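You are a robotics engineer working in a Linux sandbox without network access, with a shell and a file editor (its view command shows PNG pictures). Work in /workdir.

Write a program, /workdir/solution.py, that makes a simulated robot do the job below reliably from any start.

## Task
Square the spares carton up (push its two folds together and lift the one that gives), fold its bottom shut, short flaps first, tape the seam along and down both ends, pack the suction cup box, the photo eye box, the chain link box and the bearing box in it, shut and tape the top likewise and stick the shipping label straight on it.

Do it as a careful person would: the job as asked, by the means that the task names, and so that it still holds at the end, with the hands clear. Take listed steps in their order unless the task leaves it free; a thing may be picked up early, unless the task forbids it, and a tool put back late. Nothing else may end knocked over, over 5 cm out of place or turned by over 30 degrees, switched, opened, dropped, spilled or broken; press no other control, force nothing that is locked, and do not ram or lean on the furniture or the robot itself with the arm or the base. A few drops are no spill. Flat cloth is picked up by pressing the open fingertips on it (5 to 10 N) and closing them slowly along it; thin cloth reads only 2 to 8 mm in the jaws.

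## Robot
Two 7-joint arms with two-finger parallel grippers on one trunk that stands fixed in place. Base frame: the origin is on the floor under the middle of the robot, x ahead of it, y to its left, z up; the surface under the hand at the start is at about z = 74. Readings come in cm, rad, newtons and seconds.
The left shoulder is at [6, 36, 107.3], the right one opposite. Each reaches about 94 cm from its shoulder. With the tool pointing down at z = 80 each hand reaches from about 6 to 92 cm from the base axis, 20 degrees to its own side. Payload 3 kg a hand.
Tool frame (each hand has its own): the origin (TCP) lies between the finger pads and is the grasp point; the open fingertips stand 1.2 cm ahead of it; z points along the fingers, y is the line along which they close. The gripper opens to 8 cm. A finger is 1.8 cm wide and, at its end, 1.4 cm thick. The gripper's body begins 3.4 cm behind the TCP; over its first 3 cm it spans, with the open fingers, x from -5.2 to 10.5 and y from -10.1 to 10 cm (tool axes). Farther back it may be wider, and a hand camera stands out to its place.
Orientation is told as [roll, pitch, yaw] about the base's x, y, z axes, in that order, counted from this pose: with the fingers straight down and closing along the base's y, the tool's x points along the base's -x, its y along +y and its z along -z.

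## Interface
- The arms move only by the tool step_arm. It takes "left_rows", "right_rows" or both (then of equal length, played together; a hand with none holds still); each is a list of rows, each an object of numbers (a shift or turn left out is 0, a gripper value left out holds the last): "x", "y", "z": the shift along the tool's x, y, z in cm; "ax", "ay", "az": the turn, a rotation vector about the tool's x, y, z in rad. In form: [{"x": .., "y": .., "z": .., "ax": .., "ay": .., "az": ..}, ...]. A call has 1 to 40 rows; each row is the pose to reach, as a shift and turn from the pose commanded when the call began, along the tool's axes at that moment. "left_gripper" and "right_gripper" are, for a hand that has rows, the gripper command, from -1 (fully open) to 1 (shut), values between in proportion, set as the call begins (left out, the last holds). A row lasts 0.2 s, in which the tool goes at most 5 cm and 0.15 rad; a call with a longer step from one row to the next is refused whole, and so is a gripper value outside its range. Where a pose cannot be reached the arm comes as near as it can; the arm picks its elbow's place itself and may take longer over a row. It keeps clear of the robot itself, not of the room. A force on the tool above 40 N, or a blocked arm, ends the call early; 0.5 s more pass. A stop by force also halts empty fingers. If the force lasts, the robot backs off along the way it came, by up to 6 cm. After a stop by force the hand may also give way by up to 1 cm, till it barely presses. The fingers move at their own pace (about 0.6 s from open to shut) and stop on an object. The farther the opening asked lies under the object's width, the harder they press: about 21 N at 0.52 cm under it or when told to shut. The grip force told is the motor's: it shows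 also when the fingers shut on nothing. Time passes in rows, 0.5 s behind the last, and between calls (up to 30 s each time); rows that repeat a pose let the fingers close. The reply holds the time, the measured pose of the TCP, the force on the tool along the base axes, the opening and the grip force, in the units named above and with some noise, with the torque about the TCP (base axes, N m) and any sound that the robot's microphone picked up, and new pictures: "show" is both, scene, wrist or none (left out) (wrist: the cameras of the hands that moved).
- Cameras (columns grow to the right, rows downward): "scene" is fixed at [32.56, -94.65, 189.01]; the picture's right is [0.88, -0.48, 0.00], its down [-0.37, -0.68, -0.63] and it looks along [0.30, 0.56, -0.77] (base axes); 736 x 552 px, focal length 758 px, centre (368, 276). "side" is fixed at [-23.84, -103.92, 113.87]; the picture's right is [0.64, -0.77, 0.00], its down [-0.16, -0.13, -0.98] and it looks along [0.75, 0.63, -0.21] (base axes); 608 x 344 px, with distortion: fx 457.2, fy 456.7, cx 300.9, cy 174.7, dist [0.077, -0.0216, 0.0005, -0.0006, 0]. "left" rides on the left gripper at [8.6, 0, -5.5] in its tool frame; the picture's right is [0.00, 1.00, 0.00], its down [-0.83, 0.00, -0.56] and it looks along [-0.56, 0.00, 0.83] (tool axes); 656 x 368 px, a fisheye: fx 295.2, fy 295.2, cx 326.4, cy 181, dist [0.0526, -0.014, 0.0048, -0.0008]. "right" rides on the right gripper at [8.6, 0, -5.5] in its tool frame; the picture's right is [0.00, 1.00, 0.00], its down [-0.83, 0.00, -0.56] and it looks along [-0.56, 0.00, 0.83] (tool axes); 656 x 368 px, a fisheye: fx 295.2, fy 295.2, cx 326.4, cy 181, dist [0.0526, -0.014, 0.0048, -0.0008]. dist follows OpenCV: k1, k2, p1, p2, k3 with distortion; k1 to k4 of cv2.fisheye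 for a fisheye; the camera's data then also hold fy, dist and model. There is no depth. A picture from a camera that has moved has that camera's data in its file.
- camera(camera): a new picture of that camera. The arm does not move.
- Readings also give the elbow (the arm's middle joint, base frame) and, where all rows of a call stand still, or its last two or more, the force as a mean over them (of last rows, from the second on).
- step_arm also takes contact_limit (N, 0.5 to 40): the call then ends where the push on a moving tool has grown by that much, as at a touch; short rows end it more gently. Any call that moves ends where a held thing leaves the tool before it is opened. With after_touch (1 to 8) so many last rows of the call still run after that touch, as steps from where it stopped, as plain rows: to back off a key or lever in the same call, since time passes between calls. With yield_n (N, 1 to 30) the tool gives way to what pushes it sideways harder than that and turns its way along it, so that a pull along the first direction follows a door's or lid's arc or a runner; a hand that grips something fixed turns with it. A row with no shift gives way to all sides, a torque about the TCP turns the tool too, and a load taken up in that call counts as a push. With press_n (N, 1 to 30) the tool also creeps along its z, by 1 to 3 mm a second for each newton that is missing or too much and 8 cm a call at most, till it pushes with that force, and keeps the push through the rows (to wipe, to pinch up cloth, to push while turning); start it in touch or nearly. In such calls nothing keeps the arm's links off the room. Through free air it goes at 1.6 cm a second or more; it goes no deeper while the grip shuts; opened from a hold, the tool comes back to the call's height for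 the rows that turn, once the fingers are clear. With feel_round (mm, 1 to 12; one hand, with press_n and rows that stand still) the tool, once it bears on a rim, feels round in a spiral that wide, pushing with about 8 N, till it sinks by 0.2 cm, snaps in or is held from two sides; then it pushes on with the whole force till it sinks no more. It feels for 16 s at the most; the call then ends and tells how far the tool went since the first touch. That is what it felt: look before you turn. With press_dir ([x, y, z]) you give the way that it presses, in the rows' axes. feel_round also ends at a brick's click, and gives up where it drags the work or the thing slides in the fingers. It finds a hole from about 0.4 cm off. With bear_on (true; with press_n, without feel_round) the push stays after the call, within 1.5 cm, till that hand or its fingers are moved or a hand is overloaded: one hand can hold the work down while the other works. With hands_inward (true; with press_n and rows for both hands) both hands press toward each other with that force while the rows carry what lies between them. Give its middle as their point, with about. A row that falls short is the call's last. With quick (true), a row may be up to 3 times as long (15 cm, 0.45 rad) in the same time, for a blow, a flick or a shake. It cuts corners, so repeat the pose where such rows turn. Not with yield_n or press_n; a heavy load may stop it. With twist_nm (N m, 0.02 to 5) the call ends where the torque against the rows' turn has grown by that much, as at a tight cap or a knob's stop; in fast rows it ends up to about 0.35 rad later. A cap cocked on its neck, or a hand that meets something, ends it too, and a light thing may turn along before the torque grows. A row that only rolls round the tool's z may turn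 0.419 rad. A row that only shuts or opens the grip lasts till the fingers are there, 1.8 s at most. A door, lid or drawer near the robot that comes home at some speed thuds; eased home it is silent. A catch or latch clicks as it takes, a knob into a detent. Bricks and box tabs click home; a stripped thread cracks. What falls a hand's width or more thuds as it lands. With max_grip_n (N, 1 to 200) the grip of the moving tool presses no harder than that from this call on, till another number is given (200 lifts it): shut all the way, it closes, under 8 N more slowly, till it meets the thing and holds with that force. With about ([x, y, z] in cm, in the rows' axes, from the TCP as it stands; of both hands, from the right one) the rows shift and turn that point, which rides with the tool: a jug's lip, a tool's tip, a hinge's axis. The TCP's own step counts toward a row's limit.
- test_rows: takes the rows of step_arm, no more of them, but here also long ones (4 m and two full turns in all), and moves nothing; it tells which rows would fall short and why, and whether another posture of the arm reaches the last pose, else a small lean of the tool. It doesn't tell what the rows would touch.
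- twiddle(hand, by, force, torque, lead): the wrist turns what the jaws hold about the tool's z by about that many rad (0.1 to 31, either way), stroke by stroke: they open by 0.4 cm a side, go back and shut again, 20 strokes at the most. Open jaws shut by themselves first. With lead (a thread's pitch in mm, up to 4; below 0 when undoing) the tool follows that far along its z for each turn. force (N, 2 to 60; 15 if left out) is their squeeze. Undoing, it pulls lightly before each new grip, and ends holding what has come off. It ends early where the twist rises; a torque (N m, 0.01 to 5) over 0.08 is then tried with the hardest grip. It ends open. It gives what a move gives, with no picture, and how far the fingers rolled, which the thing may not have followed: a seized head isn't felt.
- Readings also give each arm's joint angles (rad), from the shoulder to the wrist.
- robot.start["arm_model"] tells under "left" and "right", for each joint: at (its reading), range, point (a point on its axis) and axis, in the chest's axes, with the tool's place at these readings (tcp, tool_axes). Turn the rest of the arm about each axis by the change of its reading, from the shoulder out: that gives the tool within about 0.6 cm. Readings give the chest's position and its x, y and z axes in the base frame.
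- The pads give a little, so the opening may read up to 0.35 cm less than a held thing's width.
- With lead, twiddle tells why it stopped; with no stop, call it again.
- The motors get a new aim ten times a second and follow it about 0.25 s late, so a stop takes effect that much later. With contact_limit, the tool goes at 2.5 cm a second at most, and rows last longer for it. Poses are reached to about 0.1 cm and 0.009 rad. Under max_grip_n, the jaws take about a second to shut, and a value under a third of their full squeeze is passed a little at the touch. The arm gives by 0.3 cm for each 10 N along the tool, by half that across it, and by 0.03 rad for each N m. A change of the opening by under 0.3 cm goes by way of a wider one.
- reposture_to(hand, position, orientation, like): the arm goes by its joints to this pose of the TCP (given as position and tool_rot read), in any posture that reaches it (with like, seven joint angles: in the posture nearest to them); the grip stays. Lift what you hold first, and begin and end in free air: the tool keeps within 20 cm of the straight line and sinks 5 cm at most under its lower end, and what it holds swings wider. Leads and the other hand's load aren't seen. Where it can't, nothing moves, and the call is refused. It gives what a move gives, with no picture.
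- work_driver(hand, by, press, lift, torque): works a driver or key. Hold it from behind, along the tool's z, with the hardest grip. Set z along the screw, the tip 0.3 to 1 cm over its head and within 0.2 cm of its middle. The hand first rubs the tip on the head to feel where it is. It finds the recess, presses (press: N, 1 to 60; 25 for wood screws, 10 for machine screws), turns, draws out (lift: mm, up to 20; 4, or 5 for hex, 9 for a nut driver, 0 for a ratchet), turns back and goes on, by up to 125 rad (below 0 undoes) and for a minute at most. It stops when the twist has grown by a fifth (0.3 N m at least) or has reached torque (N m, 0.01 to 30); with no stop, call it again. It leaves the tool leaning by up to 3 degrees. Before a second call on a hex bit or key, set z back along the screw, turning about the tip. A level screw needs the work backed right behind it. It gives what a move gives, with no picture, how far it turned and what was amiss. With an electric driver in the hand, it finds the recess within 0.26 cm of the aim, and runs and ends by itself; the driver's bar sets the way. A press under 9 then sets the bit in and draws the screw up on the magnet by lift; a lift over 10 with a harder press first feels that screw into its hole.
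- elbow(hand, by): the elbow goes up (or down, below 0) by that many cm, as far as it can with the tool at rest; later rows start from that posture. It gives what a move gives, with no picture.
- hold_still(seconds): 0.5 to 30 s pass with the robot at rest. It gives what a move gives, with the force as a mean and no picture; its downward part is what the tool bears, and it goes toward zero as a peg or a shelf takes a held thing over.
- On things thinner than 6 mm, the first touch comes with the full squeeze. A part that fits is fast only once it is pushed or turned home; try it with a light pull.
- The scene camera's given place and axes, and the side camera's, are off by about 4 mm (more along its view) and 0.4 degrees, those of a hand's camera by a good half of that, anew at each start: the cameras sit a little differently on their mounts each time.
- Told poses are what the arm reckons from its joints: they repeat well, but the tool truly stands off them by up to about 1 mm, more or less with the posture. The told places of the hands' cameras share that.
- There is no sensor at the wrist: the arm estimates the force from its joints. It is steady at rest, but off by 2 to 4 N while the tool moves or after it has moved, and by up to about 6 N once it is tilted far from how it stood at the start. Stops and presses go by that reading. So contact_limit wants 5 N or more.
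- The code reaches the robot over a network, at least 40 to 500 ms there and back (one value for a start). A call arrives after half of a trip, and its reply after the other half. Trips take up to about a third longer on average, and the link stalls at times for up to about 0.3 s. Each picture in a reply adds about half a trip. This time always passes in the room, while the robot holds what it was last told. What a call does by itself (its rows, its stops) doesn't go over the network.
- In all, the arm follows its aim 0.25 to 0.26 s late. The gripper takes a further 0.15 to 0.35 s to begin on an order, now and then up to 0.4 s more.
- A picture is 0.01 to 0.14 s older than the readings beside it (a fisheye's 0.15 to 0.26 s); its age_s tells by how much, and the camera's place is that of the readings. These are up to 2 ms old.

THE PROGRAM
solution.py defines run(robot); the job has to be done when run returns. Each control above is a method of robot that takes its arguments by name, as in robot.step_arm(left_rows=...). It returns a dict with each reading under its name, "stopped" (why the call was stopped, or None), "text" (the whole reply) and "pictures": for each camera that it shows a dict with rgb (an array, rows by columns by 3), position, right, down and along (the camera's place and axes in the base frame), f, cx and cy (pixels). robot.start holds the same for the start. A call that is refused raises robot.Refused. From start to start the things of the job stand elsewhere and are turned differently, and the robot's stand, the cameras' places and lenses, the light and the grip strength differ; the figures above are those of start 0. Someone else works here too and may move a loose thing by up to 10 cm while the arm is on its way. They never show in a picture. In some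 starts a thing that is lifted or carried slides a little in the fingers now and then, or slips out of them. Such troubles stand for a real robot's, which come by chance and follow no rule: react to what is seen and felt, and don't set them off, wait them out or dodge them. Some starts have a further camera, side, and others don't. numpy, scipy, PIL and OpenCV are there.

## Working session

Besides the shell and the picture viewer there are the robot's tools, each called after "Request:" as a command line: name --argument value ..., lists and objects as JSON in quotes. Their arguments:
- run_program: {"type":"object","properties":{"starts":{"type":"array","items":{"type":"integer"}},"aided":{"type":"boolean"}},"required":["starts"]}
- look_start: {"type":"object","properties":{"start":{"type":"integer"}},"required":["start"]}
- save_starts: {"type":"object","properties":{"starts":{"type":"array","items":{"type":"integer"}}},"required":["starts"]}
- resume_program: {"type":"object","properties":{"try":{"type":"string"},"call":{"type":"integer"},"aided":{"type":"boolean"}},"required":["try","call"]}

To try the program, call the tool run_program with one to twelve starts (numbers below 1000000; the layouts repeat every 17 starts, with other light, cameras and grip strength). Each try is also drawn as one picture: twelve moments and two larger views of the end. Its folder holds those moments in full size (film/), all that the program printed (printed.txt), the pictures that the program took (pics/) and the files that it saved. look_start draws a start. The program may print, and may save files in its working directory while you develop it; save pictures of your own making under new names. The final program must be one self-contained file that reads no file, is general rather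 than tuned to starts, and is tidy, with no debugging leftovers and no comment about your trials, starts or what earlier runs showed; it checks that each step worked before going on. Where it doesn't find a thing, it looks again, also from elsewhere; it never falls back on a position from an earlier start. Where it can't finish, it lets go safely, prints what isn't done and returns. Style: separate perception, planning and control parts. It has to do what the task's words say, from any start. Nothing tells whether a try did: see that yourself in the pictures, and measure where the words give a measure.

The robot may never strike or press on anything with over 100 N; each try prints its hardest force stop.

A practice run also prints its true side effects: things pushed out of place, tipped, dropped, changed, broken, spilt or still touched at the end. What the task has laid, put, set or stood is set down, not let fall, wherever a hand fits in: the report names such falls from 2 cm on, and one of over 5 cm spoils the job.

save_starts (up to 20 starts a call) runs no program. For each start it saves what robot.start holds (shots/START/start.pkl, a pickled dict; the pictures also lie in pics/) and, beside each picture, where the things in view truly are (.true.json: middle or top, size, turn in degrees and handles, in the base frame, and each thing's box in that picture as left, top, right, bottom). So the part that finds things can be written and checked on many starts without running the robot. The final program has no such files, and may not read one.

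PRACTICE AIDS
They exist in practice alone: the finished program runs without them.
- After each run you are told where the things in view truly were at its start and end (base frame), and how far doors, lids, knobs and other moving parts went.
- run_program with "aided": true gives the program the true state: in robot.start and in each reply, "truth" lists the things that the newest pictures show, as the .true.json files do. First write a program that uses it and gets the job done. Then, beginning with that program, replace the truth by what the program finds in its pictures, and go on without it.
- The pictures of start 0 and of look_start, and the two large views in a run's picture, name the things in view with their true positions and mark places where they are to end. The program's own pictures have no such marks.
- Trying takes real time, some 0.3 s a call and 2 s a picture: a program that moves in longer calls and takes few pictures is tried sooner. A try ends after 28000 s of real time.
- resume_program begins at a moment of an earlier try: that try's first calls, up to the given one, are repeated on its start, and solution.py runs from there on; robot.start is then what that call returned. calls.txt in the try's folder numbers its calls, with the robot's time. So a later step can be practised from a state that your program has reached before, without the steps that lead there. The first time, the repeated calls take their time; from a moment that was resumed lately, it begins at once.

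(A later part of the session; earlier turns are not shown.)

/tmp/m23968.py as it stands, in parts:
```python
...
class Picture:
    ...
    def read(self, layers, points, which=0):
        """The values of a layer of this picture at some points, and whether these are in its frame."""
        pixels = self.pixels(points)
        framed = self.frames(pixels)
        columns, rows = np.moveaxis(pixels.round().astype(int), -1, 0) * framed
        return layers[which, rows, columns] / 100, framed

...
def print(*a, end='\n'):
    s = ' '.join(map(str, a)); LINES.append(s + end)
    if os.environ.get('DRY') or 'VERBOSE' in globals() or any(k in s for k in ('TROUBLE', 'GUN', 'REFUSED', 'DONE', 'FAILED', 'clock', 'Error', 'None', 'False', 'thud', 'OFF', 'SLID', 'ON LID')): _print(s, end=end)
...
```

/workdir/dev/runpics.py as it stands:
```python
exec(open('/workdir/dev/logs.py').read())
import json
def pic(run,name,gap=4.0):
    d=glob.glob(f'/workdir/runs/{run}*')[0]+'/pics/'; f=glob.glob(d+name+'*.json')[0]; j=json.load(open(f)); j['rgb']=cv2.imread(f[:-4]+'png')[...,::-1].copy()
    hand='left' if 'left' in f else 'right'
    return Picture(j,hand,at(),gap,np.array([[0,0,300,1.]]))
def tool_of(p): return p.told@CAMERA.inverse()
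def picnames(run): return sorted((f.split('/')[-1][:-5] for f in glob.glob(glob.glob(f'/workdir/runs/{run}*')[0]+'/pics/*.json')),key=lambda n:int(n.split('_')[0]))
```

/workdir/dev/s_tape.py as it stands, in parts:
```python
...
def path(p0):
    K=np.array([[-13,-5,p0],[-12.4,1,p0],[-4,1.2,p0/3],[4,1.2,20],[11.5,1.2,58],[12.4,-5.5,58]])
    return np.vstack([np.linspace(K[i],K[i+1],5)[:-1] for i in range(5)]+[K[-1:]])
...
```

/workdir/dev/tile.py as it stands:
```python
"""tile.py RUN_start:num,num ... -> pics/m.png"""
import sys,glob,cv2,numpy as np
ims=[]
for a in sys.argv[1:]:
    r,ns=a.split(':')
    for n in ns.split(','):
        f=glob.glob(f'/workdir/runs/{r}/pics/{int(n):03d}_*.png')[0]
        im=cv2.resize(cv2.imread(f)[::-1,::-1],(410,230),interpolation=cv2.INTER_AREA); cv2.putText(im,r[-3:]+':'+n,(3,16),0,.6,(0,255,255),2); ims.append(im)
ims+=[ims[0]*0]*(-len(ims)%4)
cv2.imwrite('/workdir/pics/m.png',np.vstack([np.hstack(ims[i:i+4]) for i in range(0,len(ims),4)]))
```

```bash
cd /workdir; cmp solution.py runs/075_start159/solution.py && echo same; python3 - <<'E'
import glob,cv2,numpy as np,os
rows=[]
def crop(f,box,t,flip=False):
    im=cv2.imread(f)
    if flip: im=im[::-1,::-1]
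    im=cv2.resize(im[box[0]:box[1],box[2]:box[3]],(160,160),interpolation=cv2.INTER_AREA); im=np.clip(im*(110/im.mean()),0,255).astype(np.uint8); cv2.putText(im,t,(3,14),0,.45,(0,255,255),1); return im
for d in sorted(glob.glob('runs/07[35]_start*')):
    if d.endswith('148'): continue
    P=sorted(glob.glob(d+'/pics/*.png'),key=lambda f:int(os.path.basename(f).split('_')[0]))
    n=[int(os.path.basename(f).split('_')[0]) for f in P]
    I=[i+1 for i in range(len(n)-1) if n[i+1]-n[i]>60]
    b=[i for i in I if n[i]<n[I[-1]]-300][-1]; t=I[-1]; print(d[-3:],[n[i] for i in I],end=' ')
    L,R=(15,235,240,440),(15,235,215,415)
    rows.append(np.hstack([crop(P[b],L,d[-3:]+' bottom'),crop(P[b+1],R,''),crop(P[t],L,'top'),crop(P[t+1],R,''),crop(P[-1],(110,340,200,430),'',True)]))
cv2.imwrite('pics/m2.png',np.vstack([np.hstack(rows[i:i+2]) for i in range(0,14,2)]))
E
for s in 163 165; do echo; echo == $s; ls runs/075_start$s/pics/*.png | xargs -n1 basename | sort -n | sed 's/_left.png/L/;s/_right.png/R/' | tail -n +12| tr '\n' ' '; done
```

```text
same
135 [407, 882] 144 [435, 833] 146 [504, 974] 150 [415, 890] 151 [494, 620, 1089] 152 [405, 853] 155 [427, 824] 154 [368, 766] 157 [431, 971] 159 [489, 900] 160 [509, 915] 163 [481, 931] 165 [405, 1051] 166 [414, 814] 
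== 163
045L 064L 074L 092L 099R 109R 120R 137R 145L 162L 167R 177L 178R 184L 185R 202L 203R 208R 224L 225R 236L 237R 255L 256R 265L 266R 283L 284R 293L 294R 307L 308R 318L 319R 339L 340R 346L 347R 357L 358R 364R 368R 391L 398L 481L 482R 488R 492R 499L 500R 517L 518R 526L 527R 544L 545R 552L 553R 569L 570R 578L 592R 594L 602L 611L 625R 627L 635L 643L 660L 667R 673L 677L 683R 687R 692L 705R 707L 715L 721L 733R 735L 743L 752L 753R 766L 767R 776L 777R 797L 798R 803L 804R 814L 815R 820R 824R 847L 853L 931L 932R 937R 941R 947L 948R 958L 959R 963L 970L 983R 996R 1015R 
== 165
046R 064R 073L 091L 097L 115L 119R 130L 131R 137L 138R 155L 156R 162R 179L 180R 191L 192R 211L 212R 220L 221R 235L 236R 246L 247R 268L 269R 274L 275R 286L 287R 292R 298R 320L 327L 405L 406R 411R 416R 424L 425R 442L 443R 451L 452R 469L 470R 477L 478R 494L 495R 501L 514R 516L 524L 531L 544R 546L 554L 562L 575R 577L 585L 593L 607L 612L 625L 631R 637L 642L 648R 651R 657L 669R 671L 680L 689L 690R 702L 703R 713L 714R 733L 734R 740L 741R 746L 747R 752L 753R 758L 759R 767L 768R 773L 774R 779L 780R 786L 787R 792L 793R 801L 802R 807L 808R 813L 814R 819L 820R 825L 826R 835L 836R 841L 842R 847L 848R 853L 854R 859L 860R 868L 869R 874L 875R 881L 882R 887L 888R 893L 894R 902L 903R 908L 909R 914L 915R 920L 921R 926L 927R 939L 940R 945R 950R 970L 976L 1051L 1052R 1057R 1062R 1068L 1069R 1080L 1081R 1084L 1091L 1106R 1119R 1138R 
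```

View /workdir/pics/m2.png

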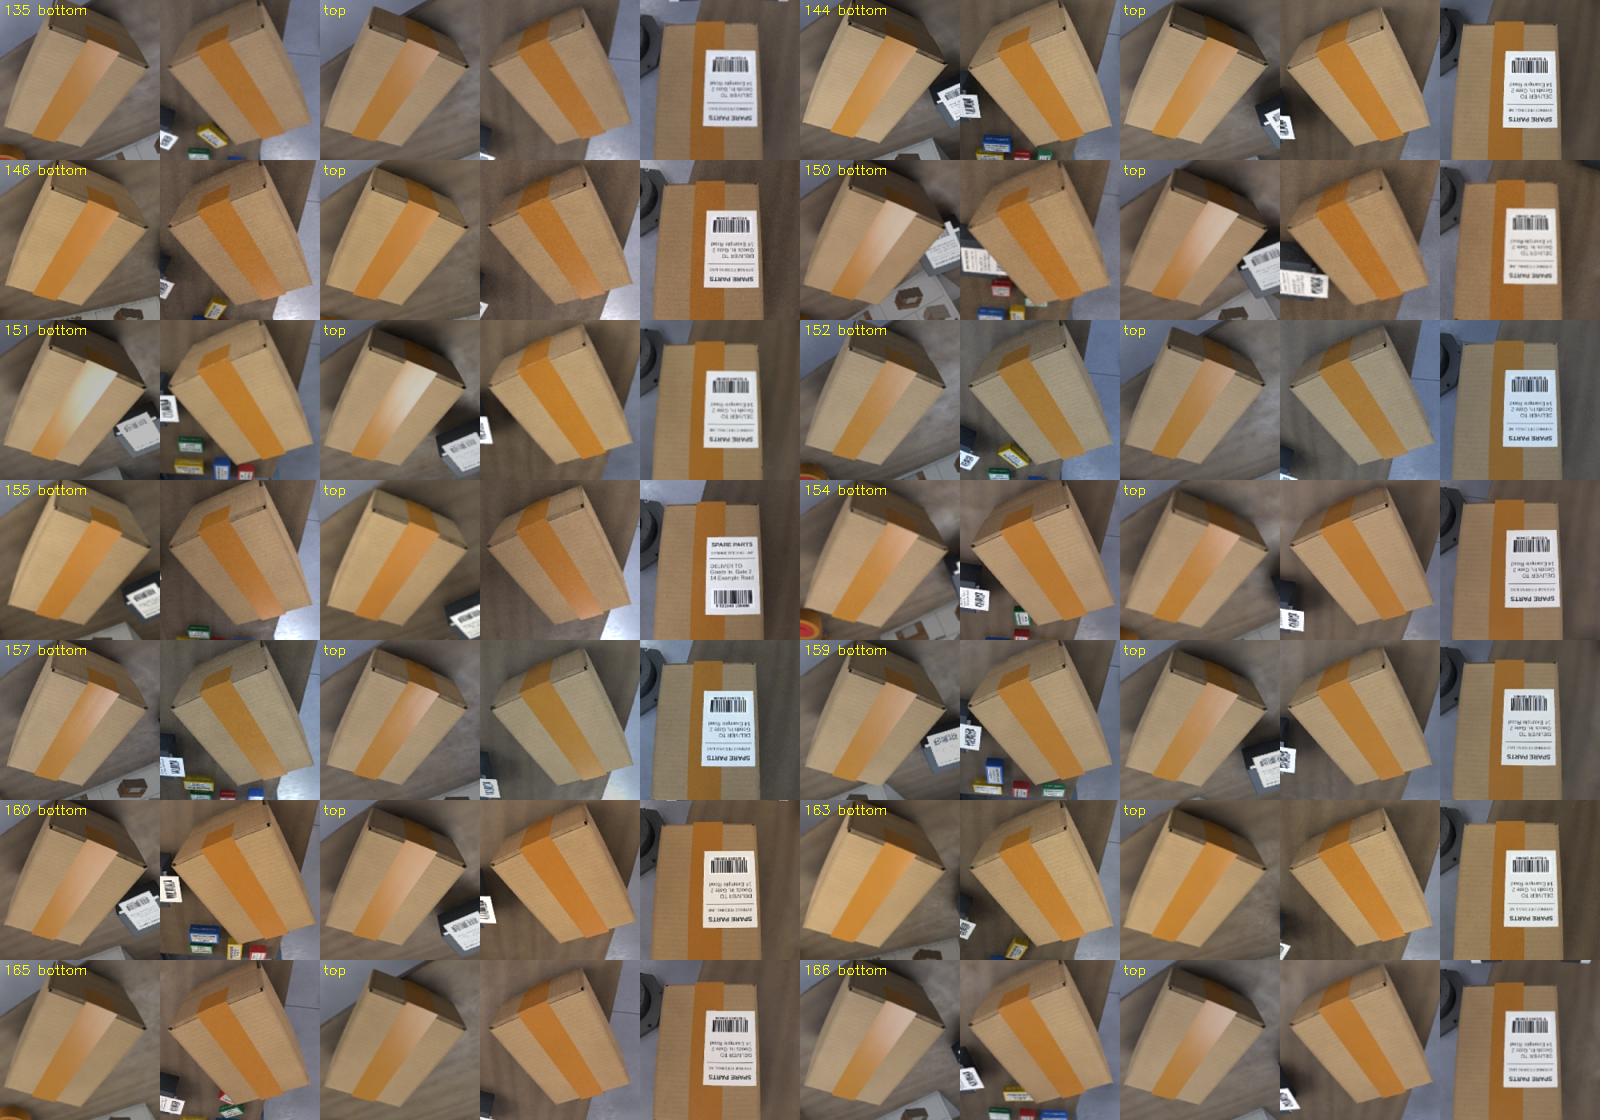

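```bash
cd /workdir && export OMP_NUM_THREADS=1 && python3 dev/tile.py 075_start165:740,746,752,758 075_start163:236,255,265,283 && cat > /tmp/a165.py <<'E'
exec(open('/workdir/dev/runpics.py').read())
for n in ('740','746','752','758','773','779','926'):
    print(n,tool_of(pic('075_start165',n+'_')).p.round(1),tool_of(pic('075_start165',str(int(n)+1)+'_')).p.round(1))
E
timeout 60 python3 /tmp/a165.py
```

```text
740 [55.5  0.6 97.3] [ 78.9 -14.3  97.4]
746 [51.4 -5.9 94.7] [ 74.7 -20.7  94.8]
752 [55.5  0.7 97.3] [ 78.9 -14.3  97.4]
758 [51.4 -5.8 94.6] [ 74.7 -20.6  94.8]
773 [55.5  0.6 97.3] [ 78.8 -14.3  97.4]
779 [51.4 -5.9 94.7] [ 74.7 -20.7  94.8]
926 [51.5 -5.9 94.7] [ 74.7 -20.7  94.8]
```

View /workdir/pics/m.png

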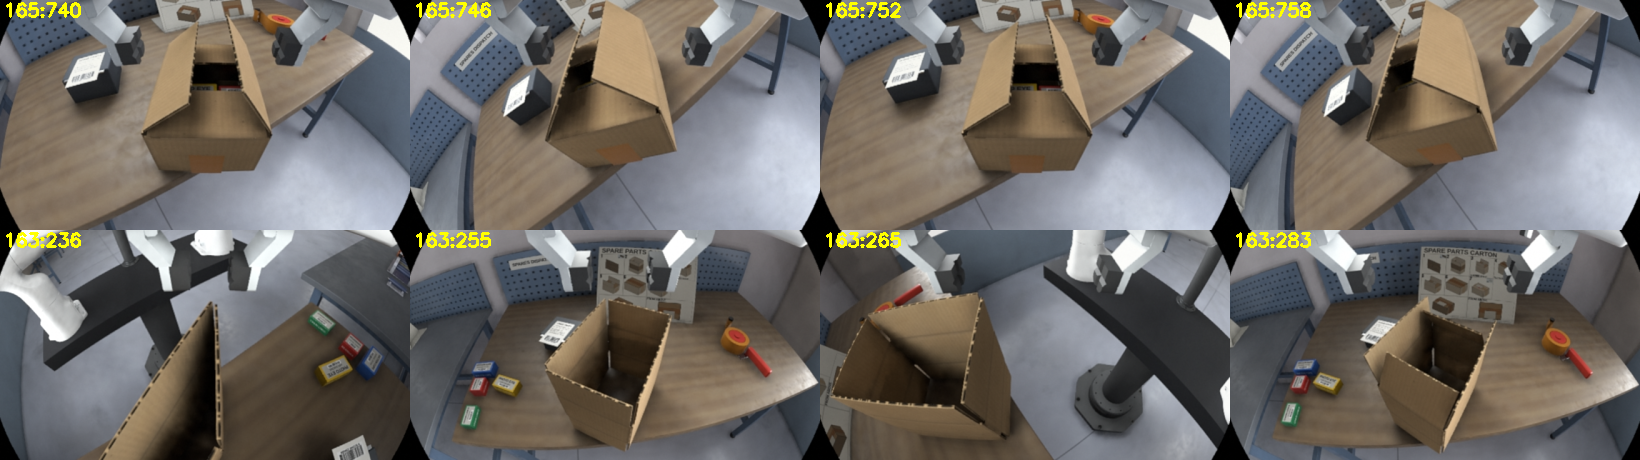

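```bash
cd /workdir && cmp solution.py /tmp/solution_075.py && echo identical; python3 -c "import ast;ast.parse(open('solution.py').read());print('parses')"; wc -l solution.py; grep -nE "open\(|np\.load|pickle|imread|imwrite|truth" solution.py | head
```

```text
identical
parses
2805 solution.py
```

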